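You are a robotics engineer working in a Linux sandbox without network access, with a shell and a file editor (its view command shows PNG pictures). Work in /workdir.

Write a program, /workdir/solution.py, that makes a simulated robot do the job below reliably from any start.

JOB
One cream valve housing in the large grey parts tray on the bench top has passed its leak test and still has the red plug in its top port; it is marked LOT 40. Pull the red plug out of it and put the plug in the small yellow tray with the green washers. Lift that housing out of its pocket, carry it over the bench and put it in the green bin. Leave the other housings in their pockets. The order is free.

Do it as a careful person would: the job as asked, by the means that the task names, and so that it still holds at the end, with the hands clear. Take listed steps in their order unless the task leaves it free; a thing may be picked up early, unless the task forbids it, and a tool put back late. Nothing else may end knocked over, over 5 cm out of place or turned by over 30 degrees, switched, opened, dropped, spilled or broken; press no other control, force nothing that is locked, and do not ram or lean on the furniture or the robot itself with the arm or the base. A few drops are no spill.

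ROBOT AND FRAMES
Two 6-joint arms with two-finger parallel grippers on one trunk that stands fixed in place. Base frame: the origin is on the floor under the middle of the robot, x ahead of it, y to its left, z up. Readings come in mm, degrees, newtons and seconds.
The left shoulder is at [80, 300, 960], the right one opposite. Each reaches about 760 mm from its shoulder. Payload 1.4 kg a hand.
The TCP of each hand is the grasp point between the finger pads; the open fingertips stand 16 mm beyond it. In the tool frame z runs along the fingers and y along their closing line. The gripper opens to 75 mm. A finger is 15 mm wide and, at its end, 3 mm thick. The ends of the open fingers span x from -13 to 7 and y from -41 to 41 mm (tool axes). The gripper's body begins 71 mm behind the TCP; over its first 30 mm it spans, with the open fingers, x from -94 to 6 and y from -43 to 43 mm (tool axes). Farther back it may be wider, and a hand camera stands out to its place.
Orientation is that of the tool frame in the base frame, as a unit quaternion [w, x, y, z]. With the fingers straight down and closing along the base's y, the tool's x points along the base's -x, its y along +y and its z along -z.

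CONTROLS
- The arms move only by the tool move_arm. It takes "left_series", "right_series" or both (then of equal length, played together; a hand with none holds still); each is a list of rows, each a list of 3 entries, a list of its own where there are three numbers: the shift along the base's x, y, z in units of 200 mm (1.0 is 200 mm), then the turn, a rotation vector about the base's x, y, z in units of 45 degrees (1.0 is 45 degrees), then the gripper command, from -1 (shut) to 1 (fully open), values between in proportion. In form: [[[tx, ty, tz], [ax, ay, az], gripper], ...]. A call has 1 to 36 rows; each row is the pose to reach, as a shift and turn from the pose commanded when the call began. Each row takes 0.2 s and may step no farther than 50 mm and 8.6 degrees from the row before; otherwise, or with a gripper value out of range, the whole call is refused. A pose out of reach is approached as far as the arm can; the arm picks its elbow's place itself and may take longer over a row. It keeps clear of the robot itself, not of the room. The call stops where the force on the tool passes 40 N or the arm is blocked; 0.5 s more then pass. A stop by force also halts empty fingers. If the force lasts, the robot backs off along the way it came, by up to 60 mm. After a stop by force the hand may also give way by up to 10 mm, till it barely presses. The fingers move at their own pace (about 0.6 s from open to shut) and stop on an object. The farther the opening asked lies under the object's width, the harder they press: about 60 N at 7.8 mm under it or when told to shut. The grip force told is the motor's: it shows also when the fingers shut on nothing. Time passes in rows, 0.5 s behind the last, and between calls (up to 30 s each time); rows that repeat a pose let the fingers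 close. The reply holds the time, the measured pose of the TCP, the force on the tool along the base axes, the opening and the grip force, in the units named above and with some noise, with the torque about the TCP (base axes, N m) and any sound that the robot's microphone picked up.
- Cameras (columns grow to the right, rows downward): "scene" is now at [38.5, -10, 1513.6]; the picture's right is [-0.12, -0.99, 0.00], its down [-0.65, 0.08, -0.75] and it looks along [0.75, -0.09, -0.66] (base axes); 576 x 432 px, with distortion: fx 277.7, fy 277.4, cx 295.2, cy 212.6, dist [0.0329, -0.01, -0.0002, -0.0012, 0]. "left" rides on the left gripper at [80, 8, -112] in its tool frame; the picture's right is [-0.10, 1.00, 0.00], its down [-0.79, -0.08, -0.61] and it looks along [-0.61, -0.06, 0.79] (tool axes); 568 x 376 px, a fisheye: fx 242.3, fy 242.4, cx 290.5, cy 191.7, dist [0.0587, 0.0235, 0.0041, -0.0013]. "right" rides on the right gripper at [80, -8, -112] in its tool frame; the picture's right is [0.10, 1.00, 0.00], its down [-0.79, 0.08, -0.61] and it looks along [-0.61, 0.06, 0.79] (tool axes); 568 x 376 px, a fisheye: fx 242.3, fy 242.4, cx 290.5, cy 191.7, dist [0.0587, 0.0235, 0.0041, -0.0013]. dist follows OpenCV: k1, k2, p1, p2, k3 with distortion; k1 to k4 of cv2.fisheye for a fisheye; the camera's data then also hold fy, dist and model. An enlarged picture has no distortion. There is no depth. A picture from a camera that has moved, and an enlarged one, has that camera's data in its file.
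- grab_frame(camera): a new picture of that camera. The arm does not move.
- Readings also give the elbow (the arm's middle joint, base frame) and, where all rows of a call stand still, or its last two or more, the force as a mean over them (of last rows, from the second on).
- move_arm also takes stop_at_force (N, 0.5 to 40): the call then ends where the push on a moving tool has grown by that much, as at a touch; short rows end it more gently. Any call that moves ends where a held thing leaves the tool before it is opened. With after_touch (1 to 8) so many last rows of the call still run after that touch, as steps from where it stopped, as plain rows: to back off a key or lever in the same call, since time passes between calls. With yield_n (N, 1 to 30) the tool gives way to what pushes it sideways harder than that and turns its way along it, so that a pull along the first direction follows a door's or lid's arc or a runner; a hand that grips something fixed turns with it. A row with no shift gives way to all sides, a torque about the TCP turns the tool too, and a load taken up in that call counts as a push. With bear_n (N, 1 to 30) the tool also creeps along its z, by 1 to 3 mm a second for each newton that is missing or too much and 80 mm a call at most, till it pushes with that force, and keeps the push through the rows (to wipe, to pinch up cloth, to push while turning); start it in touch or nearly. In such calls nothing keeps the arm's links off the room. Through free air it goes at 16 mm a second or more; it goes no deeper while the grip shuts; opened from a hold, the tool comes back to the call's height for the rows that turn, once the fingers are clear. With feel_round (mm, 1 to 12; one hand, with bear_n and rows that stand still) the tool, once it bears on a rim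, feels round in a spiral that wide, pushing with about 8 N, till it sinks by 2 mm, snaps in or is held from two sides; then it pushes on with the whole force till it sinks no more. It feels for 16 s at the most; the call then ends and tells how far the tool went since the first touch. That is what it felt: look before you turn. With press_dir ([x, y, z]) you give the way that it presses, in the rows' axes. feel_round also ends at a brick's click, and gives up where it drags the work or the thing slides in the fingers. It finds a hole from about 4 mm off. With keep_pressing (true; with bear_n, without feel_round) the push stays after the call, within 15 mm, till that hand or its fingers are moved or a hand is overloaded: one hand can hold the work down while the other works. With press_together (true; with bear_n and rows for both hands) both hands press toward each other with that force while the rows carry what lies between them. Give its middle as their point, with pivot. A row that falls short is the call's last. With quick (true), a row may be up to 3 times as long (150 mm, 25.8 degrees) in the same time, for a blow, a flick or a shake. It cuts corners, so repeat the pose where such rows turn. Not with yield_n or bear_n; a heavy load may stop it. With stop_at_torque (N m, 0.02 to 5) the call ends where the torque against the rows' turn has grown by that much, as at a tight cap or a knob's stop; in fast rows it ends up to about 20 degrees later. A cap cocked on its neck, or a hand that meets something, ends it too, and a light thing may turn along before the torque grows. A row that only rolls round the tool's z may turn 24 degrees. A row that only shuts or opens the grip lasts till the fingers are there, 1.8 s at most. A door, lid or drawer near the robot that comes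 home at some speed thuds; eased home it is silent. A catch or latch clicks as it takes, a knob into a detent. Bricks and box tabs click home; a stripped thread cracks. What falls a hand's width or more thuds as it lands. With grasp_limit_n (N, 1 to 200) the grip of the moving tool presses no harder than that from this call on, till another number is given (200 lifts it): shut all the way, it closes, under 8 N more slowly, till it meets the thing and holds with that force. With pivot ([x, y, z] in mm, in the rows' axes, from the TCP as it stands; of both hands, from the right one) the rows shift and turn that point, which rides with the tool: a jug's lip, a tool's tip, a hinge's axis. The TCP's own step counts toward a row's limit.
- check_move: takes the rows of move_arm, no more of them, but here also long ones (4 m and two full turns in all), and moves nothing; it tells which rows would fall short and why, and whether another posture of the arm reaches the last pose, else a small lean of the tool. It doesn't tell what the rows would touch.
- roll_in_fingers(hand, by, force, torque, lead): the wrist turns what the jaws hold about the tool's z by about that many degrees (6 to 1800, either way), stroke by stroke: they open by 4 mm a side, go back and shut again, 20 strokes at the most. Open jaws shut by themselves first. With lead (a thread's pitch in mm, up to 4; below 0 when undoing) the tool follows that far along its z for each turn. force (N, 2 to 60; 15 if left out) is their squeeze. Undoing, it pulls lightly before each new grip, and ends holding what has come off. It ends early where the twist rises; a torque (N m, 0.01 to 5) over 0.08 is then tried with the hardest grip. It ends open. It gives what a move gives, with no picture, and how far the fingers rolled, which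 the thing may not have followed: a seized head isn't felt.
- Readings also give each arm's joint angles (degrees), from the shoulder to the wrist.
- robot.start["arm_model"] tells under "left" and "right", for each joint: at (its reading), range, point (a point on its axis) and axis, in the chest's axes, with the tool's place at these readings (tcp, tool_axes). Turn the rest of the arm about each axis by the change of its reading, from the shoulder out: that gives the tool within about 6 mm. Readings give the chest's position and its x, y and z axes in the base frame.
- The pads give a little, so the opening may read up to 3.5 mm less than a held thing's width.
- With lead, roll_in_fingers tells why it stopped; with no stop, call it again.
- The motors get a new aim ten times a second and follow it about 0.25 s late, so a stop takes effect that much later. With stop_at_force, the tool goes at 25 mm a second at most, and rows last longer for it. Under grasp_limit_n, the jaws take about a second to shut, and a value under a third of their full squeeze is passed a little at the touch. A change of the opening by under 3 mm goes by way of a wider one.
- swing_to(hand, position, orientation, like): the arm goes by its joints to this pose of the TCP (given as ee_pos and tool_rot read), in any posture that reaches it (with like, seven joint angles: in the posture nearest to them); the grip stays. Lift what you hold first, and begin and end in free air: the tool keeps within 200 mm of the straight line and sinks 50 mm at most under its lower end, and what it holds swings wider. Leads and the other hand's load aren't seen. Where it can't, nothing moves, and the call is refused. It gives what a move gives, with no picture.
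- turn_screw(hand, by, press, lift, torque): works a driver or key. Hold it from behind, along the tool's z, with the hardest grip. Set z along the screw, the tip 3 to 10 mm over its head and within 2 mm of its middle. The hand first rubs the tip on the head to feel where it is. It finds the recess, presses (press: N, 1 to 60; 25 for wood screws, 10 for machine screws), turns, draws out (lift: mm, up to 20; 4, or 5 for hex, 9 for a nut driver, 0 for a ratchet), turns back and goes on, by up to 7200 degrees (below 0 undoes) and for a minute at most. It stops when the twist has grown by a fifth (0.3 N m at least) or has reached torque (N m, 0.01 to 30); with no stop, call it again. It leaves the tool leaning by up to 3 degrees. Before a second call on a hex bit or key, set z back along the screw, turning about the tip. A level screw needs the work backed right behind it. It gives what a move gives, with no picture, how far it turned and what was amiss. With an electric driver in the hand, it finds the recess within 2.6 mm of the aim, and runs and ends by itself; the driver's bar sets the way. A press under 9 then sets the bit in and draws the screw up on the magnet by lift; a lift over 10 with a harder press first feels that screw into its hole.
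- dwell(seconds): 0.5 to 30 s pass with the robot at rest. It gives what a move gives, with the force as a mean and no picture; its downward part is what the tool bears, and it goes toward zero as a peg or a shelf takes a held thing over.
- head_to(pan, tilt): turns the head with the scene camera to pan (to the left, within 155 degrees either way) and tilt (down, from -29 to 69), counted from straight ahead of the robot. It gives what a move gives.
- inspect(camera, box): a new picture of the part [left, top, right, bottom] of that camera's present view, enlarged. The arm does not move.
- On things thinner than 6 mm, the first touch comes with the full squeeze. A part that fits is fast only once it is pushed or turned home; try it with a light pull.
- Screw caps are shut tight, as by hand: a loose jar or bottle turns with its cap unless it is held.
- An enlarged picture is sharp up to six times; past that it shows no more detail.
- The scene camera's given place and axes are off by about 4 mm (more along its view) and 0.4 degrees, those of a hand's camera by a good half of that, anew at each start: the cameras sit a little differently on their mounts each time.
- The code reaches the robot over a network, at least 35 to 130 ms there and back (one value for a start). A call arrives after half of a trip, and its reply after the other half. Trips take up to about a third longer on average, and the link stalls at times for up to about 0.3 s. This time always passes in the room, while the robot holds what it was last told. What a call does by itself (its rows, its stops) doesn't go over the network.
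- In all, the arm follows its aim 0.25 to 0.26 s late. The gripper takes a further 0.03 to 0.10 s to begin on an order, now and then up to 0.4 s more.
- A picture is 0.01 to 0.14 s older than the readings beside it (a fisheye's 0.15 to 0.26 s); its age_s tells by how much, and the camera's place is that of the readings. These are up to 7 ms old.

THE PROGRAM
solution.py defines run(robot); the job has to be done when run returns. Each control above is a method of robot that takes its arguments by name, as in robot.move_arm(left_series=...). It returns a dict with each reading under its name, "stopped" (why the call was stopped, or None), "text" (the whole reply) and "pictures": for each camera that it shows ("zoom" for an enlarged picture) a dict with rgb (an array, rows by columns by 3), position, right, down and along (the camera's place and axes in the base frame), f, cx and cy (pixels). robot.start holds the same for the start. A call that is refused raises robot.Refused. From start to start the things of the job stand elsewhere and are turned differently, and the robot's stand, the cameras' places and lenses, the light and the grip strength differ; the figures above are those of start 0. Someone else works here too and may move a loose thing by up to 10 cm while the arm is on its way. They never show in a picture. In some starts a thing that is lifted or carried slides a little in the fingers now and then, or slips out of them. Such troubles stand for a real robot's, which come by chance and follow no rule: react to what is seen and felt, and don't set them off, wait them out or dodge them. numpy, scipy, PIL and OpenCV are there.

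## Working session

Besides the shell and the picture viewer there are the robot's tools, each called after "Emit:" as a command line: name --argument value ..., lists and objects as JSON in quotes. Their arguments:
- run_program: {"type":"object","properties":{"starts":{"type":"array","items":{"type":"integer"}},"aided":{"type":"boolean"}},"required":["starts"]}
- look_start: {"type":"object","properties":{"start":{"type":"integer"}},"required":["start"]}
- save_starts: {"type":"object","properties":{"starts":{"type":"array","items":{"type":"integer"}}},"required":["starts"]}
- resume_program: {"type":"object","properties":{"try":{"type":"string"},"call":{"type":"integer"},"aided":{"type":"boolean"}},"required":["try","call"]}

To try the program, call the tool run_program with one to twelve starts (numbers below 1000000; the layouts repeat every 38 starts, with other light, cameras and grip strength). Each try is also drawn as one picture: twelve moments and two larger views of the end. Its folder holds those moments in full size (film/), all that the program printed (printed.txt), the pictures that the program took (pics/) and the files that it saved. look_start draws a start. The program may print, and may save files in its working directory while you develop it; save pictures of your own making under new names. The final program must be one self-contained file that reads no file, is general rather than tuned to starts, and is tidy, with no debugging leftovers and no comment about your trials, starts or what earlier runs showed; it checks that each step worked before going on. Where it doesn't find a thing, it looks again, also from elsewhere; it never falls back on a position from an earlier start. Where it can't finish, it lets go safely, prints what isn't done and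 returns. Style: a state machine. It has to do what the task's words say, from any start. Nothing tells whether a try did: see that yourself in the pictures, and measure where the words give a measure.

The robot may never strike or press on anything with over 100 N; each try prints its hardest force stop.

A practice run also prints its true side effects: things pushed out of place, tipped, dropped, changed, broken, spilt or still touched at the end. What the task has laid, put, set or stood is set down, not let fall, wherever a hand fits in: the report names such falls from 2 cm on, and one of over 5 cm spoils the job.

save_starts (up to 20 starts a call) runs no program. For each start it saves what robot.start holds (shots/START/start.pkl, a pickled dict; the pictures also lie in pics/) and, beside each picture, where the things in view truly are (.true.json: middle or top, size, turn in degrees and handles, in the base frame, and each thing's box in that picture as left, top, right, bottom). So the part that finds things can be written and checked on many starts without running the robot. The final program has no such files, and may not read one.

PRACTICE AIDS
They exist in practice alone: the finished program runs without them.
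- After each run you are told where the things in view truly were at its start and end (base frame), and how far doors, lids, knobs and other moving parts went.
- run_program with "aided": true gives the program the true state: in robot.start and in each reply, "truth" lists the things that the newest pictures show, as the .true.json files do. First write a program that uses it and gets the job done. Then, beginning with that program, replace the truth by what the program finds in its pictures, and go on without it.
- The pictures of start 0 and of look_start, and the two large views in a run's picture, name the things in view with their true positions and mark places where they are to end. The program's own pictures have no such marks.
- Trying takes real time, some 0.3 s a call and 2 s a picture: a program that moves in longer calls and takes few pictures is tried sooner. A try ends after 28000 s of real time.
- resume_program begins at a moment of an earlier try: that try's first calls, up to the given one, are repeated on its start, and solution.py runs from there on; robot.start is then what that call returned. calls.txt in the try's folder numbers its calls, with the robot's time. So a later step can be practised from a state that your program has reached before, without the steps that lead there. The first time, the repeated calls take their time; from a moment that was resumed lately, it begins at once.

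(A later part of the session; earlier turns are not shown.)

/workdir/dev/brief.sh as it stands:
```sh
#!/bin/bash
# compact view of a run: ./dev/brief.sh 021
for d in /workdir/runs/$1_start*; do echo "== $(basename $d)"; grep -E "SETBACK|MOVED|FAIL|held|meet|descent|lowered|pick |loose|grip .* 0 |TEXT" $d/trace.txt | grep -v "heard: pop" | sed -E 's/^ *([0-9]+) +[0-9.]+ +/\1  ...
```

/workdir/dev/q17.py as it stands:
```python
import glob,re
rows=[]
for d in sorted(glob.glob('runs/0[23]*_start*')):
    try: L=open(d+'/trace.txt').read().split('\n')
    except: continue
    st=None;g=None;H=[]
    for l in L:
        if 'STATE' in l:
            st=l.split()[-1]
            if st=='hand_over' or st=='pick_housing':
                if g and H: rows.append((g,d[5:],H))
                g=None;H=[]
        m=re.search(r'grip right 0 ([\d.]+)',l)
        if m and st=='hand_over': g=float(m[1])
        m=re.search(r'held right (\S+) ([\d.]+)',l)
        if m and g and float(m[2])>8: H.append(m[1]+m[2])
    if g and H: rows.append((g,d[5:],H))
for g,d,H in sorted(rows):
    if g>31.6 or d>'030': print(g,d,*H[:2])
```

Emit:
run_program --starts '[1050,1051,1052,1053,1054,1055,1056,1057,1058,1059,1060,1061]'

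```text
start 1050: the program ran to its end; ended at 181 s after 167 calls; force stops 0; side effects: none; picture: runs/038_start1050/film.png
truly, at the start (base frame, mm): valve housing middle [526.0, 213.0, 960.0], turned 0.0 degrees; red port plug middle [521.0, 213.0, 993.0], turned 0.0 degrees; yellow small parts tray middle [453.0, 29.0, 912.0], turned -51.0 degrees; green parts bin middle [514.0, -252.0, 962.0], turned -6.0 degrees; valve housing middle [526.0, 423.0, 960.0], turned 0.0 degrees; fibre sealing washer middle [450.0, 66.0, 905.0], turned -51.0 degrees; parts tray middle [575.0, 370.0, 911.0], turned 90.0 degrees; fibre sealing washer middle [416.0, 43.0, 905.0], turned -51.0 degrees; fibre sealing washer middle [419.0, 42.0, 908.0], turned -51.0 degrees; top spares drawer middle [567.0, -313.0, 762.0], slid to 0.0 (shut 0.0, open 400.0); fibre sealing washer middle [444.0, 27.0, 905.0], turned -51.0 degrees; valve housing middle [526.0, 528.0, 960.0], turned 0.0 degrees; top tool drawer middle [567.0, 132.0, 762.0], slid to 0.0 (shut 0.0, open 400.0); fibre sealing washer middle [485.0, 17.0, 908.0], turned -51.0 degrees; fibre sealing washer middle [454.0, -8.0, 905.0], turned -51.0 degrees; second spares drawer middle [561.0, -313.0, 589.0], slid to 0.0 (shut 0.0, open 400.0)
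truly, at the end (base frame, mm): valve housing middle [521.0, -257.0, 955.0], turned -100.0 degrees; red port plug middle [451.0, 30.0, 920.0], turned -107.0 degrees; yellow small parts tray middle [453.0, 29.0, 912.0], turned -51.0 degrees; green parts bin middle [514.0, -252.0, 962.0], turned -6.0 degrees; valve housing middle [526.0, 528.0, 960.0], turned 0.0 degrees; valve housing middle [526.0, 423.0, 960.0], turned 0.0 degrees; parts tray middle [575.0, 370.0, 911.0], turned 90.0 degrees
truly, parts that move: top spares drawer slides from 0 (shut) to 400 (open) mm: 0 at the start, 0 to 0 on the way, 0 at the end; top tool drawer slides from 0 (shut) to 400 (open) mm: 0 at the start, 0 to 0 on the way, 0 at the end; second spares drawer slides from 0 (shut) to 400 (open) mm: 0 at the start, 0 to 0 on the way, 0 at the end; second tool drawer slides from 0 (shut) to 400 (open) mm: 0 at the start, 0 to 0 on the way, 0 at the end; parts scale tare button slides from 0 (shut) to 2 (open) mm: -0 at the start, -0 to -0 on the way, -0 at the end
Done: plug in the tray, housing in the bin

start 1051: the program ran to its end; ended at 163 s after 160 calls; force stops 0; side effects: none; picture: runs/038_start1051/film.png
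truly, at the start (base frame, mm): valve housing middle [576.0, 163.0, 960.0], turned 0.0 degrees; red port plug middle [571.0, 163.0, 993.0], turned 0.0 degrees; yellow small parts tray middle [586.0, 5.0, 912.0], turned 149.0 degrees; green parts bin middle [575.0, -238.0, 962.0], turned -114.0 degrees; valve housing middle [576.0, 373.0, 960.0], turned 0.0 degrees; parts tray middle [625.0, 320.0, 911.0], turned 90.0 degrees; valve housing middle [576.0, 478.0, 960.0], turned 0.0 degrees; fibre sealing washer middle [573.0, 40.0, 905.0], turned 149.0 degrees; top tool drawer middle [617.0, 82.0, 762.0], slid to 0.0 (shut 0.0, open 400.0); fibre sealing washer middle [552.0, 6.0, 908.0], turned 149.0 degrees; top spares drawer middle [617.0, -363.0, 762.0], slid to 0.0 (shut 0.0, open 400.0); fibre sealing washer middle [594.0, 10.0, 905.0], turned 149.0 degrees; fibre sealing washer middle [622.0, 4.0, 908.0], turned 149.0 degrees; fibre sealing washer middle [601.0, -29.0, 905.0], turned 149.0 degrees; second tool drawer middle [611.0, 82.0, 589.0], slid to 0.0 (shut 0.0, open 400.0); second spares drawer middle [611.0, -363.0, 589.0], slid to 0.0 (shut 0.0, open 400.0)
truly, at the end (base frame, mm): valve housing middle [580.0, -252.0, 956.0], turned 151.0 degrees; red port plug middle [584.0, 9.0, 920.0], turned -74.0 degrees; yellow small parts tray middle [586.0, 5.0, 912.0], turned 149.0 degrees; green parts bin middle [575.0, -238.0, 962.0], turned -114.0 degrees; valve housing middle [576.0, 478.0, 960.0], turned 0.0 degrees; valve housing middle [576.0, 373.0, 960.0], turned 0.0 degrees; parts tray middle [625.0, 320.0, 911.0], turned 90.0 degrees
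truly, parts that move: top tool drawer slides from 0 (shut) to 400 (open) mm: 0 at the start, 0 to 0 on the way, 0 at the end; top spares drawer slides from 0 (shut) to 400 (open) mm: 0 at the start, 0 to 0 on the way, 0 at the end; second tool drawer slides from 0 (shut) to 400 (open) mm: 0 at the start, 0 to 0 on the way, 0 at the end; second spares drawer slides from 0 (shut) to 400 (open) mm: 0 at the start, 0 to 0 on the way, 0 at the end
Done: plug in the tray, housing in the bin

start 1052: the program ran to its end; ended at 166 s after 158 calls; force stops 0; side effects: none; picture: runs/038_start1052/film.png
truly, at the start (base frame, mm): valve housing middle [476.0, 213.0, 960.0], turned 0.0 degrees; red port plug middle [471.0, 213.0, 993.0], turned 0.0 degrees; yellow small parts tray middle [575.0, 13.0, 912.0], turned 86.0 degrees; green parts bin middle [455.0, -243.0, 962.0], turned -164.0 degrees; valve housing middle [476.0, 423.0, 960.0], turned 0.0 degrees; parts tray middle [525.0, 370.0, 911.0], turned 90.0 degrees; valve housing middle [476.0, 528.0, 960.0], turned 0.0 degrees; fibre sealing washer middle [560.0, 44.0, 908.0], turned 86.0 degrees; top tool drawer middle [517.0, 132.0, 762.0], slid to 0.0 (shut 0.0, open 400.0); fibre sealing washer middle [600.0, 40.0, 905.0], turned 86.0 degrees; top spares drawer middle [517.0, -313.0, 762.0], slid to 0.0 (shut 0.0, open 400.0); fibre sealing washer middle [552.0, -15.0, 905.0], turned 86.0 degrees; fibre sealing washer middle [583.0, 8.0, 905.0], turned 86.0 degrees; rubber stamp middle [650.0, -335.0, 939.0], turned -90.0 degrees; fibre sealing washer middle [591.0, -19.0, 908.0], turned 86.0 degrees
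truly, at the end (base frame, mm): valve housing middle [456.0, -244.0, 956.0], turned 116.0 degrees; red port plug middle [575.0, 9.0, 920.0], turned -69.0 degrees; yellow small parts tray middle [575.0, 13.0, 912.0], turned 86.0 degrees; green parts bin middle [455.0, -243.0, 962.0], turned -164.0 degrees; valve housing middle [476.0, 528.0, 960.0], turned 0.0 degrees; valve housing middle [476.0, 423.0, 960.0], turned 0.0 degrees; parts tray middle [525.0, 370.0, 911.0], turned 90.0 degrees; rubber stamp middle [650.0, -335.0, 939.0], turned -90.0 degrees; ink pad middle [695.0, -470.0, 908.0], turned -90.0 degrees
truly, parts that move: top tool drawer slides from 0 (shut) to 400 (open) mm: 0 at the start, 0 to 0 on the way, 0 at the end; top spares drawer slides from 0 (shut) to 400 (open) mm: 0 at the start, 0 to 0 on the way, 0 at the end; second tool drawer slides from 0 (shut) to 400 (open) mm: 0 at the start, 0 to 0 on the way, 0 at the end; parts scale tare button slides from 0 (shut) to 2 (open) mm: -0 at the start, -0 to -0 on the way, -0 at the end
Done: plug in the tray, housing in the bin

start 1053: the program ran to its end; ended at 176 s after 176 calls; force stops 0; side effects: none; picture: runs/038_start1053/film.png
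truly, at the start (base frame, mm): valve housing middle [526.0, 213.0, 960.0], turned 0.0 degrees; red port plug middle [521.0, 213.0, 993.0], turned 0.0 degrees; yellow small parts tray middle [602.0, -15.0, 912.0], turned -161.0 degrees; green parts bin middle [496.0, -252.0, 962.0], turned 69.0 degrees; valve housing middle [526.0, 423.0, 960.0], turned 0.0 degrees; parts tray middle [575.0, 370.0, 911.0], turned 90.0 degrees; top spares drawer middle [567.0, -313.0, 762.0], slid to 0.0 (shut 0.0, open 400.0); valve housing middle [526.0, 528.0, 960.0], turned 0.0 degrees; top tool drawer middle [567.0, 132.0, 762.0], slid to 0.0 (shut 0.0, open 400.0); fibre sealing washer middle [567.0, -3.0, 905.0], turned -161.0 degrees; second spares drawer middle [561.0, -313.0, 589.0], slid to 0.0 (shut 0.0, open 400.0); rubber stamp middle [700.0, -335.0, 939.0], turned -90.0 degrees; second tool drawer middle [561.0, 132.0, 589.0], slid to 0.0 (shut 0.0, open 400.0); fibre sealing washer middle [603.0, -6.0, 905.0], turned -161.0 degrees; fibre sealing washer middle [625.0, 12.0, 908.0], turned -161.0 degrees; fibre sealing washer middle [579.0, -41.0, 908.0], turned -161.0 degrees
truly, at the end (base frame, mm): valve housing middle [508.0, -258.0, 955.0], turned 158.0 degrees; red port plug middle [603.0, -13.0, 920.0], turned -97.0 degrees; yellow small parts tray middle [602.0, -15.0, 912.0], turned -161.0 degrees; green parts bin middle [496.0, -252.0, 962.0], turned 69.0 degrees; valve housing middle [525.0, 528.0, 960.0], turned 0.0 degrees; valve housing middle [525.0, 423.0, 960.0], turned 0.0 degrees; parts tray middle [574.0, 370.0, 911.0], turned 90.0 degrees
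truly, parts that move: top spares drawer slides from 0 (shut) to 400 (open) mm: 0 at the start, 0 to 0 on the way, 0 at the end; top tool drawer slides from 0 (shut) to 400 (open) mm: 0 at the start, 0 to 0 on the way, 0 at the end; second spares drawer slides from 0 (shut) to 400 (open) mm: 0 at the start, 0 to 0 on the way, 0 at the end; second tool drawer slides from 0 (shut) to 400 (open) mm: 0 at the start, 0 to 0 on the way, 0 at the end; parts scale tare button slides from 0 (shut) to 2 (open) mm: -0 at the start, -0 to -0 on the way, -0 at the end
Done: plug in the tray, housing in the bin

start 1054: the program ran to its end; ended at 171 s after 162 calls; force stops 0; side effects: none; picture: runs/038_start1054/film.png
truly, at the start (base frame, mm): valve housing middle [526.0, 163.0, 960.0], turned 0.0 degrees; red port plug middle [521.0, 163.0, 993.0], turned 0.0 degrees; yellow small parts tray middle [555.0, 11.0, 912.0], turned 175.0 degrees; green parts bin middle [479.0, -206.0, 962.0], turned 175.0 degrees; valve housing middle [526.0, 373.0, 960.0], turned 0.0 degrees; parts tray middle [575.0, 320.0, 911.0], turned 90.0 degrees; valve housing middle [526.0, 478.0, 960.0], turned 0.0 degrees; top spares drawer middle [567.0, -363.0, 762.0], slid to 0.0 (shut 0.0, open 400.0); fibre sealing washer middle [528.0, 36.0, 905.0], turned 175.0 degrees; top tool drawer middle [567.0, 82.0, 762.0], slid to 0.0 (shut 0.0, open 400.0); fibre sealing washer middle [524.0, -4.0, 908.0], turned 175.0 degrees; fibre sealing washer middle [560.0, 19.0, 905.0], turned 175.0 degrees; fibre sealing washer middle [587.0, 26.0, 908.0], turned 175.0 degrees; second spares drawer middle [561.0, -363.0, 589.0], slid to 0.0 (shut 0.0, open 400.0); rubber stamp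 middle [700.0, -385.0, 939.0], turned -90.0 degrees; fibre sealing washer middle [583.0, -12.0, 905.0], turned 175.0 degrees
truly, at the end (base frame, mm): valve housing middle [486.0, -198.0, 955.0], turned -103.0 degrees; red port plug middle [553.0, 14.0, 920.0], turned -95.0 degrees; yellow small parts tray middle [555.0, 11.0, 912.0], turned 175.0 degrees; green parts bin middle [479.0, -206.0, 962.0], turned 175.0 degrees; valve housing middle [526.0, 478.0, 960.0], turned 0.0 degrees; valve housing middle [525.0, 373.0, 960.0], turned 0.0 degrees; parts tray middle [575.0, 320.0, 911.0], turned 90.0 degrees
truly, parts that move: top spares drawer slides from 0 (shut) to 400 (open) mm: 0 at the start, 0 to 0 on the way, 0 at the end; top tool drawer slides from 0 (shut) to 400 (open) mm: 0 at the start, 0 to 0 on the way, 0 at the end; second spares drawer slides from 0 (shut) to 400 (open) mm: 0 at the start, 0 to 0 on the way, 0 at the end; second tool drawer slides from 0 (shut) to 400 (open) mm: 0 at the start, 0 to 0 on the way, 0 at the end; parts scale tare button slides from 0 (shut) to 2 (open) mm: -0 at the start, -0 to -0 on the way, -0 at the end
Done: plug in the tray, housing in the bin

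start 1055: the program ran to its end; ended at 164 s after 162 calls; force stops 0; side effects: none; picture: runs/038_start1055/film.png
truly, at the start (base frame, mm): valve housing middle [526.0, 213.0, 960.0], turned 0.0 degrees; red port plug middle [521.0, 213.0, 993.0], turned 0.0 degrees; yellow small parts tray middle [537.0, 48.0, 912.0], turned 129.0 degrees; green parts bin middle [506.0, -238.0, 962.0], turned -83.0 degrees; valve housing middle [526.0, 423.0, 960.0], turned 0.0 degrees; parts tray middle [575.0, 370.0, 911.0], turned 90.0 degrees; top spares drawer middle [567.0, -313.0, 762.0], slid to 0.0 (shut 0.0, open 400.0); fibre sealing washer middle [505.0, 61.0, 908.0], turned 129.0 degrees; fibre sealing washer middle [537.0, 85.0, 905.0], turned 129.0 degrees; valve housing middle [526.0, 528.0, 960.0], turned 0.0 degrees; top tool drawer middle [567.0, 132.0, 762.0], slid to 0.0 (shut 0.0, open 400.0); fibre sealing washer middle [546.0, 50.0, 905.0], turned 129.0 degrees; fibre sealing washer middle [539.0, 11.0, 905.0], turned 129.0 degrees; fibre sealing washer middle [570.0, 35.0, 908.0], turned 129.0 degrees; second spares drawer middle [561.0, -313.0, 589.0], slid to 0.0 (shut 0.0, open 400.0); rubber stamp middle [700.0, -335.0, 939.0], turned -90.0 degrees
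truly, at the end (base frame, mm): valve housing middle [525.0, -240.0, 955.0], turned -174.0 degrees; red port plug middle [534.0, 54.0, 920.0], turned -75.0 degrees; yellow small parts tray middle [537.0, 48.0, 912.0], turned 129.0 degrees; green parts bin middle [506.0, -238.0, 962.0], turned -83.0 degrees; valve housing middle [526.0, 528.0, 960.0], turned 0.0 degrees; valve housing middle [526.0, 423.0, 960.0], turned 0.0 degrees; parts tray middle [575.0, 370.0, 911.0], turned 90.0 degrees
truly, parts that move: top spares drawer slides from 0 (shut) to 400 (open) mm: 0 at the start, 0 to 0 on the way, 0 at the end; top tool drawer slides from 0 (shut) to 400 (open) mm: 0 at the start, 0 to 0 on the way, 0 at the end; second spares drawer slides from 0 (shut) to 400 (open) mm: 0 at the start, 0 to 0 on the way, 0 at the end; second tool drawer slides from 0 (shut) to 400 (open) mm: 0 at the start, 0 to 0 on the way, 0 at the end; parts scale tare button slides from 0 (shut) to 2 (open) mm: -0 at the start, -0 to -0 on the way, -0 at the end
Done: plug in the tray, housing in the bin

start 1056: the program ran to its end; ended at 167 s after 163 calls; force stops 0; side effects: none; picture: runs/038_start1056/film.png
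truly, at the start (base frame, mm): valve housing middle [576.0, 163.0, 960.0], turned 0.0 degrees; red port plug middle [571.0, 163.0, 993.0], turned 0.0 degrees; yellow small parts tray middle [658.0, -18.0, 912.0], turned 146.0 degrees; green parts bin middle [605.0, -254.0, 962.0], turned -87.0 degrees; valve housing middle [576.0, 373.0, 960.0], turned 0.0 degrees; parts tray middle [625.0, 320.0, 911.0], turned 90.0 degrees; valve housing middle [576.0, 478.0, 960.0], turned 0.0 degrees; top tool drawer middle [617.0, 82.0, 762.0], slid to 0.0 (shut 0.0, open 400.0); top spares drawer middle [617.0, -363.0, 762.0], slid to 0.0 (shut 0.0, open 400.0); fibre sealing washer middle [647.0, 17.0, 905.0], turned 146.0 degrees; fibre sealing washer middle [624.0, -15.0, 908.0], turned 146.0 degrees; fibre sealing washer middle [666.0, -14.0, 905.0], turned 146.0 degrees; second tool drawer middle [611.0, 82.0, 589.0], slid to 0.0 (shut 0.0, open 400.0); second spares drawer middle [611.0, -363.0, 589.0], slid to 0.0 (shut 0.0, open 400.0); fibre sealing washer middle [694.0, -21.0, 908.0], turned 146.0 degrees; fibre sealing washer middle [671.0, -52.0, 905.0], turned 146.0 degrees
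truly, at the end (base frame, mm): valve housing middle [618.0, -266.0, 956.0], turned -180.0 degrees; red port plug middle [666.0, -14.0, 920.0], turned -53.0 degrees; yellow small parts tray middle [658.0, -18.0, 912.0], turned 146.0 degrees; green parts bin middle [605.0, -254.0, 962.0], turned -87.0 degrees; valve housing middle [576.0, 478.0, 960.0], turned 0.0 degrees; valve housing middle [576.0, 373.0, 960.0], turned 0.0 degrees; parts tray middle [625.0, 320.0, 911.0], turned 90.0 degrees
truly, parts that move: top tool drawer slides from 0 (shut) to 400 (open) mm: 0 at the start, 0 to 0 on the way, 0 at the end; top spares drawer slides from 0 (shut) to 400 (open) mm: 0 at the start, 0 to 0 on the way, 0 at the end; second tool drawer slides from 0 (shut) to 400 (open) mm: 0 at the start, 0 to 0 on the way, 0 at the end; second spares drawer slides from 0 (shut) to 400 (open) mm: 0 at the start, 0 to 0 on the way, 0 at the end
Done: plug in the tray, housing in the bin

start 1057: the program ran to its end; ended at 172 s after 177 calls; force stops 0; side effects: none; picture: runs/038_start1057/film.png
truly, at the start (base frame, mm): valve housing middle [526.0, 163.0, 960.0], turned 0.0 degrees; red port plug middle [521.0, 163.0, 993.0], turned 0.0 degrees; yellow small parts tray middle [561.0, 2.0, 912.0], turned -21.0 degrees; green parts bin middle [544.0, -269.0, 962.0], turned 84.0 degrees; valve housing middle [526.0, 373.0, 960.0], turned 0.0 degrees; parts tray middle [575.0, 320.0, 911.0], turned 90.0 degrees; valve housing middle [526.0, 478.0, 960.0], turned 0.0 degrees; top spares drawer middle [567.0, -363.0, 762.0], slid to 0.0 (shut 0.0, open 400.0); fibre sealing washer middle [541.0, 33.0, 905.0], turned -21.0 degrees; top tool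 drawer middle [567.0, 82.0, 762.0], slid to 0.0 (shut 0.0, open 400.0); fibre sealing washer middle [526.0, -3.0, 908.0], turned -21.0 degrees; fibre sealing washer middle [554.0, -4.0, 905.0], turned -21.0 degrees; second spares drawer middle [561.0, -363.0, 589.0], slid to 0.0 (shut 0.0, open 400.0); fibre sealing washer middle [595.0, 7.0, 908.0], turned -21.0 degrees; fibre sealing washer middle [580.0, -30.0, 905.0], turned -21.0 degrees; second tool drawer middle [561.0, 82.0, 589.0], slid to 0.0 (shut 0.0, open 400.0)
truly, at the end (base frame, mm): valve housing middle [575.0, -259.0, 956.0], turned -179.0 degrees; red port plug middle [556.0, 3.0, 920.0], turned -78.0 degrees; yellow small parts tray middle [561.0, 2.0, 912.0], turned -21.0 degrees; green parts bin middle [544.0, -269.0, 962.0], turned 84.0 degrees; valve housing middle [526.0, 478.0, 960.0], turned 0.0 degrees; valve housing middle [525.0, 373.0, 960.0], turned 0.0 degrees; parts tray middle [574.0, 320.0, 911.0], turned 90.0 degrees
truly, parts that move: top spares drawer slides from 0 (shut) to 400 (open) mm: 0 at the start, 0 to 0 on the way, 0 at the end; top tool drawer slides from 0 (shut) to 400 (open) mm: 0 at the start, 0 to 0 on the way, 0 at the end; second spares drawer slides from 0 (shut) to 400 (open) mm: 0 at the start, 0 to 0 on the way, 0 at the end; second tool drawer slides from 0 (shut) to 400 (open) mm: 0 at the start, 0 to 0 on the way, 0 at the end; parts scale tare button slides from 0 (shut) to 2 (open) mm: -0 at the start, -0 to -0 on the way, -0 at the end
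Done: plug in the tray, housing in the bin

start 1058: the program ran to its end; ended at 152 s after 151 calls; force stops 0; side effects: none; picture: runs/038_start1058/film.png
truly, at the start (base frame, mm): valve housing middle [476.0, 113.0, 960.0], turned 0.0 degrees; red port plug middle [471.0, 113.0, 993.0], turned 0.0 degrees; yellow small parts tray middle [492.0, -81.0, 912.0], turned -70.0 degrees; green parts bin middle [482.0, -268.0, 962.0], turned 80.0 degrees; valve housing middle [476.0, 323.0, 960.0], turned 0.0 degrees; valve housing middle [476.0, 428.0, 960.0], turned 0.0 degrees; parts tray middle [525.0, 270.0, 911.0], turned 90.0 degrees; top spares drawer middle [517.0, -413.0, 762.0], slid to 0.0 (shut 0.0, open 400.0); fibre sealing washer middle [462.0, -56.0, 905.0], turned -70.0 degrees; fibre sealing washer middle [464.0, -58.0, 908.0], turned -70.0 degrees; fibre sealing washer middle [501.0, -46.0, 905.0], turned -70.0 degrees; rubber stamp middle [650.0, -435.0, 939.0], turned -90.0 degrees; top tool drawer middle [517.0, 32.0, 762.0], slid to 0.0 (shut 0.0, open 400.0); fibre sealing washer middle [483.0, -80.0, 905.0], turned -70.0 degrees; fibre sealing washer middle [480.0, -116.0, 905.0], turned -70.0 degrees
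truly, at the end (base frame, mm): valve housing middle [494.0, -268.0, 955.0], turned 169.0 degrees; red port plug middle [484.0, -74.0, 920.0], turned -134.0 degrees; yellow small parts tray middle [492.0, -81.0, 912.0], turned -70.0 degrees; green parts bin middle [482.0, -268.0, 962.0], turned 80.0 degrees; valve housing middle [476.0, 428.0, 960.0], turned 0.0 degrees; valve housing middle [476.0, 323.0, 960.0], turned 0.0 degrees; parts tray middle [525.0, 270.0, 911.0], turned 90.0 degrees; rubber stamp middle [650.0, -435.0, 939.0], turned -90.0 degrees; top spares drawer middle [517.0, -413.0, 762.0], slid to 0.0 (shut 0.0, open 400.0)
truly, parts that move: top spares drawer slides from 0 (shut) to 400 (open) mm: 0 at the start, 0 to 0 on the way, 0 at the end; top tool drawer slides from 0 (shut) to 400 (open) mm: 0 at the start, 0 to 0 on the way, 0 at the end; second tool drawer slides from 0 (shut) to 400 (open) mm: 0 at the start, 0 to 0 on the way, 0 at the end; parts scale tare button slides from 0 (shut) to 2 (open) mm: -0 at the start, -0 to -0 on the way, -0 at the end
Done: plug in the tray, housing in the bin

start 1059: the program ran to its end; ended at 172 s after 166 calls; force stops 0; side effects: none; picture: runs/038_start1059/film.png
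truly, at the start (base frame, mm): valve housing middle [526.0, 163.0, 960.0], turned 0.0 degrees; red port plug middle [521.0, 163.0, 993.0], turned 0.0 degrees; yellow small parts tray middle [609.0, -108.0, 912.0], turned -46.0 degrees; green parts bin middle [501.0, -292.0, 962.0], turned -101.0 degrees; valve housing middle [526.0, 373.0, 960.0], turned 0.0 degrees; valve housing middle [526.0, 478.0, 960.0], turned 0.0 degrees; parts tray middle [575.0, 320.0, 911.0], turned 90.0 degrees; top tool drawer middle [567.0, 82.0, 762.0], slid to 0.0 (shut 0.0, open 400.0); top spares drawer middle [567.0, -363.0, 762.0], slid to 0.0 (shut 0.0, open 400.0)
truly, at the end (base frame, mm): valve housing middle [523.0, -289.0, 955.0], turned 168.0 degrees; red port plug middle [609.0, -105.0, 920.0], turned -86.0 degrees; yellow small parts tray middle [609.0, -108.0, 912.0], turned -46.0 degrees; green parts bin middle [501.0, -292.0, 962.0], turned -101.0 degrees; valve housing middle [525.0, 478.0, 960.0], turned 0.0 degrees; valve housing middle [525.0, 373.0, 960.0], turned 0.0 degrees; parts tray middle [574.0, 320.0, 911.0], turned 90.0 degrees
truly, parts that move: top tool drawer slides from 0 (shut) to 400 (open) mm: 0 at the start, 0 to 0 on the way, 0 at the end; top spares drawer slides from 0 (shut) to 400 (open) mm: 0 at the start, 0 to 0 on the way, 0 at the end; second tool drawer slides from 0 (shut) to 400 (open) mm: 0 at the start, 0 to 0 on the way, 0 at the end; parts scale tare button slides from 0 (shut) to 2 (open) mm: -0 at the start, -0 to -0 on the way, -0 at the end
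Done: plug in the tray, housing in the bin

start 1060: the program ran to its end; ended at 170 s after 168 calls; force stops 0; side effects: none; picture: runs/038_start1060/film.png
truly, at the start (base frame, mm): valve housing middle [526.0, 163.0, 960.0], turned 0.0 degrees; red port plug middle [521.0, 163.0, 993.0], turned 0.0 degrees; yellow small parts tray middle [506.0, -33.0, 912.0], turned -39.0 degrees; green parts bin middle [516.0, -248.0, 962.0], turned 61.0 degrees; valve housing middle [526.0, 373.0, 960.0], turned 0.0 degrees; parts tray middle [575.0, 320.0, 911.0], turned 90.0 degrees; valve housing middle [526.0, 478.0, 960.0], turned 0.0 degrees; top spares drawer middle [567.0, -363.0, 762.0], slid to 0.0 (shut 0.0, open 400.0); fibre sealing washer middle [496.0, 2.0, 905.0], turned -39.0 degrees; top tool drawer middle [567.0, 82.0, 762.0], slid to 0.0 (shut 0.0, open 400.0); fibre sealing washer middle [471.0, -27.0, 908.0], turned -39.0 degrees; fibre sealing washer middle [514.0, -69.0, 905.0], turned -39.0 degrees; fibre sealing washer middle [498.0, -37.0, 905.0], turned -39.0 degrees; second spares drawer middle [561.0, -363.0, 589.0], slid to 0.0 (shut 0.0, open 400.0); rubber stamp middle [700.0, -385.0, 939.0], turned -90.0 degrees; fibre sealing washer middle [540.0, -39.0, 908.0], turned -39.0 degrees
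truly, at the end (base frame, mm): valve housing middle [523.0, -254.0, 956.0], turned 150.0 degrees; red port plug middle [500.0, -29.0, 920.0], turned -87.0 degrees; yellow small parts tray middle [506.0, -33.0, 912.0], turned -40.0 degrees; green parts bin middle [516.0, -248.0, 962.0], turned 61.0 degrees; valve housing middle [525.0, 478.0, 960.0], turned 0.0 degrees; valve housing middle [525.0, 373.0, 960.0], turned 0.0 degrees; parts tray middle [574.0, 320.0, 911.0], turned 90.0 degrees
truly, parts that move: top spares drawer slides from 0 (shut) to 400 (open) mm: 0 at the start, 0 to 0 on the way, 0 at the end; top tool drawer slides from 0 (shut) to 400 (open) mm: 0 at the start, 0 to 0 on the way, 0 at the end; second spares drawer slides from 0 (shut) to 400 (open) mm: 0 at the start, 0 to 0 on the way, 0 at the end; second tool drawer slides from 0 (shut) to 400 (open) mm: 0 at the start, 0 to 0 on the way, 0 at the end; parts scale tare button slides from 0 (shut) to 2 (open) mm: -0 at the start, -0 to -0 on the way, -0 at the end
Done: plug in the tray, housing in the bin

start 1061: the program ran to its end; ended at 160 s after 156 calls; force stops 0; side effects: none; picture: runs/038_start1061/film.png
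truly, at the start (base frame, mm): valve housing middle [526.0, 163.0, 960.0], turned 0.0 degrees; red port plug middle [521.0, 163.0, 993.0], turned 0.0 degrees; yellow small parts tray middle [489.0, -151.0, 912.0], turned -36.0 degrees; green parts bin middle [512.0, -323.0, 962.0], turned 86.0 degrees; valve housing middle [526.0, 373.0, 960.0], turned 0.0 degrees; valve housing middle [526.0, 478.0, 960.0], turned 0.0 degrees; parts tray middle [575.0, 320.0, 911.0], turned 90.0 degrees; fibre sealing washer middle [450.0, -147.0, 905.0], turned -36.0 degrees; fibre sealing washer middle [499.0, -187.0, 905.0], turned -36.0 degrees; fibre sealing washer middle [453.0, -147.0, 908.0], turned -36.0 degrees; fibre sealing washer middle [481.0, -155.0, 905.0], turned -36.0 degrees; top tool drawer middle [567.0, 82.0, 762.0], slid to 0.0 (shut 0.0, open 400.0); fibre sealing washer middle [523.0, -155.0, 908.0], turned -36.0 degrees; top spares drawer middle [567.0, -363.0, 762.0], slid to 0.0 (shut 0.0, open 400.0); fibre sealing washer middle [477.0, -116.0, 905.0], turned -36.0 degrees
truly, at the end (base frame, mm): valve housing middle [528.0, -336.0, 955.0], turned 174.0 degrees; red port plug middle [486.0, -152.0, 920.0], turned -93.0 degrees; yellow small parts tray middle [489.0, -151.0, 912.0], turned -36.0 degrees; green parts bin middle [512.0, -323.0, 962.0], turned 86.0 degrees; valve housing middle [526.0, 478.0, 960.0], turned 0.0 degrees; valve housing middle [526.0, 373.0, 960.0], turned 0.0 degrees; parts tray middle [575.0, 320.0, 911.0], turned 90.0 degrees; fibre sealing washer middle [499.0, -187.0, 905.0], turned -36.0 degrees; fibre sealing washer middle [453.0, -147.0, 908.0], turned -36.0 degrees; fibre sealing washer middle [450.0, -147.0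, 905.0], turned -36.0 degrees; fibre sealing washer middle [481.0, -156.0, 905.0], turned -37.0 degrees
truly, parts that move: top tool drawer slides from 0 (shut) to 400 (open) mm: 0 at the start, 0 to 0 on the way, 0 at the end; top spares drawer slides from 0 (shut) to 400 (open) mm: 0 at the start, 0 to 0 on the way, 0 at the end; second tool drawer slides from 0 (shut) to 400 (open) mm: 0 at the start, 0 to 0 on the way, 0 at the end; parts scale tare button slides from 0 (shut) to 2 (open) mm: -0 at the start, -0 to -0 on the way, -0 at the end
Done: plug in the tray, housing in the bin
```

```bash
cd /workdir && dev/brief.sh 038 160 2>/dev/null | head -80; python3 dev/q17.py 2>/dev/null | tail -20
```

```text
== 038_start1050
11 pick left 9.0 [-54,0,17][180,68,180] 75|23 grip left 0 37.8|26 held left [-56,-1,19][180,68,180] 37.8|28 held left [-56,-1,19][180,68,180] 37.6|29 meet right 35.8|45 grip right 0 2.8|57 held right [-2,-11,16][-91,63,179] 2.8|57 descent 21.8|60 held right [-1,-15,12][-92,74,178] 2.8|62 descent 21.3|77 held right [-1,-17,12][-93,74,177] 2.8|80 lowered 8.9 of 8|93 held left [-55,-1,20][178,69,178] 37.3|94 meet right 44.7|124 grip right 0 26.6|129 held right [71,-1,40][0,30,180] 26.6|129 descent 20.0|132 held right [62,-1,46][0,27,-180] 26.6|134 descent 22.8|146 held right [63,-2,48][0,26,-179] 26.6|154 lowered 6.8 of 24|
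== 038_start1051
11 pick left 9.0 [-54,0,17][180,68,180] 75|24 grip left 0 37.3|27 held left [-56,1,16][179,68,179] 37.3|29 held left [-56,1,16][178,68,179] 37.3|32 meet right 38.3|55 grip right 0 3.0|65 held right [2,-10,12][-91,50,179] 3.0|65 descent 17.1|68 held right [2,-14,14][-91,50,179] 3.0|70 descent 18.9|82 held right [2,-12,13][-91,50,180] 3.0|86 lowered 9.0 of 8|99 held left [-57,1,16][178,68,178] 37.3|100 meet right 44.7|117 grip right 0 26.3|122 held right [64,-1,40][0,29,-180] 26.3|122 descent 17.1|125 held right [62,-1,43][0,28,-180] 26.3|127 descent 19.1|140 held right [62,0,43][1,27,-180] 26.3|147 lowered 6.1 of 24|
== 038_start1052
11 pick left 8.1 [-54,0,17][180,68,180] 75|24 grip left 0 37.6|27 held left [-56,2,18][178,69,179] 37.6|29 held left [-56,2,18][178,69,178] 37.6|31 meet right 37.4|50 grip right 0 2.8|59 held right [0,-11,16][-90,62,179] 2.8|60 descent 20.3|63 held right [-1,-13,14][-94,74,176] 2.8|65 descent 18.8|79 held right [0,-12,14][-94,74,175] 2.8|82 lowered 6.3 of 8|95 held left [-55,3,18][178,69,178] 37.4|96 meet right 45.8|111 grip right 0 31.2|116 held right [65,-1,32][0,53,180] 26.9|116 descent 13.2|119 held right [67,-1,32][1,54,179] 26.9|121 descent 12.1|136 held right [71,-2,34][1,55,180] 26.9|145 lowered 8.5 of 24|
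== 038_start1053
11 pick left 9.0 [-54,0,17][180,68,180] 75|29 grip left 0 37.7|32 held left [-55,2,18][179,68,179] 37.7|34 held left [-56,2,18][179,69,179] 37.7|36 meet right 37.2|55 grip right 0 2.6|67 held right [-2,-4,16][-90,50,180] 2.6|68 descent 19.2|71 held right [-2,-3,16][-90,50,180] 2.6|73 descent 20.1|87 held right [-1,-6,16][-90,50,180] 2.6|97 lowered 7.8 of 8|110 held left [-55,2,18][177,69,177] 37.7|111 meet right 45.7|131 grip right 0 27.0|136 held right [62,-1,39][-1,30,180] 27.0|136 descent 21.0|139 held right [62,-1,38][-1,31,180] 27.0|141 descent 22.9|155 held right [64,-1,35][-1,33,180] 26.8|163 lowered 8.8 of 24|
== 038_start1054
11 pick left 9.0 [-54,0,17][180,68,180] 75|24 grip left 0 37.8|27 held left [-57,0,15][179,68,178] 37.8|29 held left [-57,-1,15][178,68,177] 37.8|30 meet right 38.8|50 grip right 0 2.9|61 held right [2,-17,15][-92,62,178] 2.8|61 descent 22.3|64 held right [2,-15,11][-97,73,173] 2.8|66 descent 18.9|79 held right [2,-16,11][-96,73,174] 2.8|83 lowered 10.6 of 8|96 held left [-56,0,15][177,68,177] 37.3|97 meet right 44.5|114 grip right 0 26.4|119 held right [64,-1,41][0,29,180] 26.4|119 descent 20.8|122 held right [64,0,42][0,28,179] 26.4|124 descent 22.5|139 held right [65,0,44][-1,28,179] 26.4|149 lowered 8.2 of 24|
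== 038_start1055
11 pick left 9.0 [-54,0,17][180,68,180] 75|22 grip left 0 37.7|25 held left [-55,0,16][179,68,180] 37.6|27 held left [-56,0,16][179,68,180] 37.6|28 meet right 36.6|49 grip right 0 2.7|57 held right [2,-15,16][-91,62,179] 2.7|57 descent 19.5|60 held right [1,-13,13][-97,74,173] 2.7|62 descent 20.1|75 held right [2,-16,12][-97,74,173] 2.7|78 lowered 6.6 of 8|91 held left [-55,-2,16][179,68,180] 37.2|92 meet right 44.3|116 grip right 0 26.9|121 held right [63,2,39][0,29,-179] 26.9|121 descent 19.9|124 held right [62,1,41][1,28,-179] 26.9|126 descent 23.2|140 held right [64,1,44][1,28,-179] 26.9|149 lowered 10.2 of 24|
== 038_start1056
11 pick left 9.0 [-54,0,17][180,68,180] 75|26 grip left 0 37.9|29 held left [-57,1,17][179,68,179] 37.7|31 held left [-57,1,17][178,68,178] 37.8|32 meet right 40.1|50 grip right 0 3.4|58 held right [1,-8,16][-91,50,179] 3.2|59 descent 17.9|62 held right [2,-3,15][-92,50,178] 3.2|64 descent 16.8|79 held right [1,-6,16][-92,50,179] 3.2|89 lowered 7.5 of 8|102 held left [-57,0,17][177,68,177] 37.6|103 meet right 45.2|119 grip right 0 26.9|124 held right [62,3,40][0,30,-180] 26.9|124 descent 18.0|127 held right [64,1,43][1,30,-179] 26.8|129 descent 18.3|142 held right [63,1,41][2,30,-179] 26.8|150 lowered 9.1 of 24|
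== 038_start1057
11 pick left 9.0 [-54,0,17][180,68,180] 75|25 grip left 0 37.8|28 held left [-57,-1,15][-180,68,180] 37.8|30 held left [-57,-1,15][-179,68,180] 37.8|31 meet right 37.5|52 grip right 0 2.5|64 held right [0,-14,16][-90,61,180] 2.5|64 descent 22.1|67 held right [0,-15,12][-94,73,176] 2.5|69 descent 22.1|89 held right [0,-17,12][-94,73,176] 2.5|94 lowered 8.1 of 8|107 held left [-57,-2,15][180,67,179] 37.5|108 meet right 45.3|129 grip right 0 26.6|134 held right [63,1,38][0,30,-180] 26.6|134 descent 19.0|137 held right [63,0,39][0,30,-180] 26.6|139 descent 21.2|153 held right [66,1,39][1,30,-179] 26.6|164 lowered 13.3 of 24|
== 038_start1058
11 pick left 9.0 [-54,0,17][180,68,180] 75|23 grip left 0 37.5|26 held left [-56,1,18][178,69,178] 37.5|28 held left [-56,1,18][177,68,178] 37.5|29 meet right 39.0|49 grip right 0 3.2|60 held right [1,-15,14][-92,62,178] 3.1|60 descent 22.3|63 held right [1,-16,10][-95,74,175] 3.1|65 descent 20.6|77 held right [1,-18,10][-94,74,176] 3.1|80 lowered 10.0 of 8|93 held left [-54,1,18][174,69,176] 37.2|94 meet right 45.3|108 grip right 0 26.8|113 held right [61,3,38][0,30,-180] 26.5|113 descent 21.0|116 held right [61,3,43][1,29,-180] 26.5|118 descent 23.2|132 held right [63,1,45][1,32,-179] 26.5|138 lowered 3.0 of 24|
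== 038_start1059
11 pick left 9.0 [-54,0,17][180,68,180] 75|29 grip left 0 37.6|32 held left [-58,2,13][179,67,180] 37.6|34 held left [-57,2,13][179,67,179] 37.6|35 meet right 35.7|59 grip right 0 3.0|70 held right [3,-13,15][-91,62,179] 2.9|71 descent 20.6|74 held right [3,-14,12][-96,74,174] 2.9|76 descent 20.6|89 held right [2,-15,11][-95,73,175] 2.9|94 lowered 9.6 of 8|107 held left [-57,2,13][176,69,177] 37.4|109 meet right 45.5|121 grip right 0 26.8|126 held right [64,-2,40][-2,31,178] 26.7|126 descent 21.4|129 held right [58,1,50][0,30,179] 26.3|131 descent 22.8|145 held right [68,2,48][0,42,178] 26.3|153 lowered 22.2 of 24|
== 038_start1060
11 pick left 9.0 [-54,0,17][180,68,180] 75|28 grip left 0 37.4|31 held left [-56,1,17][178,68,179] 37.4|33 held left [-56,1,17][178,68,180] 37.4|34 meet right 39.2|55 grip right 0 3.1|66 held right [-1,-15,14][-91,62,179] 3.1|67 descent 21.7|70 held right [0,-14,11][-93,73,176] 3.1|72 descent 20.5|86 held right [0,-16,10][-93,73,176] 3.1|90 lowered 10.4 of 8|103 held left [-56,1,17][177,68,179] 37.3|104 meet right 45.3|122 grip right 0 26.2|127 held right [63,-2,36][0,30,180] 26.2|127 descent 20.2|130 held right [63,-1,42][0,32,180] 26.2|132 descent 22.6|147 held right [70,0,40][0,34,180] 26.2|155 lowered 9.2 of 24|
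== 038_start1061
11 pick left 9.0 [-54,0,17][180,68,180] 75|23 grip left 0 37.8|26 held left [-57,1,17][177,68,178] 37.8|28 held left [-57,1,17][176,69,178] 37.8|30 meet right 41.9|56 grip right 0 3.2|68 held right [0,-7,15][-90,50,179] 3.2|69 descent 19.3|72 held right [0,-6,14][-90,51,180] 3.2|74 descent 19.1|85 held right [1,-11,15][-90,50,179] 3.2|88 lowered 9.4 of 8|101 held left [-56,1,17][174,68,176] 37.8|102 meet right 45.6|112 grip right 0 27.1|117 held right [63,1,37][0,30,180] 27.0|117 descent 21.3|120 held right [62,1,36][0,30,-180] 27.0|122 descent 22.0|136 held right [64,2,36][0,31,-180] 26.9|143 lowered 8.2 of 24|
31.3 033_start1046 [60,0,37][0,30,180]31.3 [60,1,35][1,29,-180]31.3
31.4 030_start1033 [60,-2,33][0,30,180]31.4 [60,-1,36][0,32,179]31.3
31.4 037_start16 [64,3,36][0,31,180]31.4 [64,3,36][0,30,180]31.4
31.5 030_start1027 [59,1,36][0,29,180]31.5 [60,0,36][1,28,-179]31.5
31.5 030_start1031 [56,1,32][1,30,-179]31.5 [58,1,32][1,30,-178]31.5
31.7 035_start16 [66,4,36][2,29,-179]31.8 [65,4,36][1,29,-179]31.8
32.2 030_start1034 [54,4,38][1,26,-179]31.7 [48,-3,28][0,41,-180]31.7
33.7 027_start18 [56,1,25][-5,27,176]30.9 [54,1,27][-4,26,176]30.9
34.6 030_start1037 [58,-3,31][1,66,-180]26.8 [57,-3,33][1,66,-179]26.8
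34.9 020_start11 [57,1,35][0,30,-180]35.2 [42,1,43][0,-2,-180]35.2
35.0 025_start2 [60,-2,27][-1,31,179]35.0 [59,-1,28][0,30,179]35.0
35.0 026_start13 [58,0,32][1,30,-180]35.0 [50,-1,34][0,30,180]34.9
35.0 026_start6 [59,2,31][0,29,-180]35.0 [62,3,33][0,32,180]35.0
35.0 037_start13 [67,-1,34][-2,42,179]31.2 [64,-1,33][-2,42,179]31.1
35.1 026_start9 [61,-3,26][2,66,-177]35.1 [64,-2,25][3,67,-176]35.1
35.1 029_start24 [58,1,26][0,32,180]35.1 [58,3,33][-1,31,179]31.2
35.2 027_start22 [58,-3,30][0,31,180]35.2 [59,-2,31][0,30,179]35.2
35.2 030_start1026 [61,3,32][-1,30,180]35.2 [61,2,32][-1,30,-180]35.2
48.2 033_start1047 [61,-1,25][1,31,-179]48.2 [64,-1,20][1,44,-179]48.2
48.4 023_start27 [54,-1,28][0,31,180]48.4 [54,0,26][0,32,-180]48.4
```

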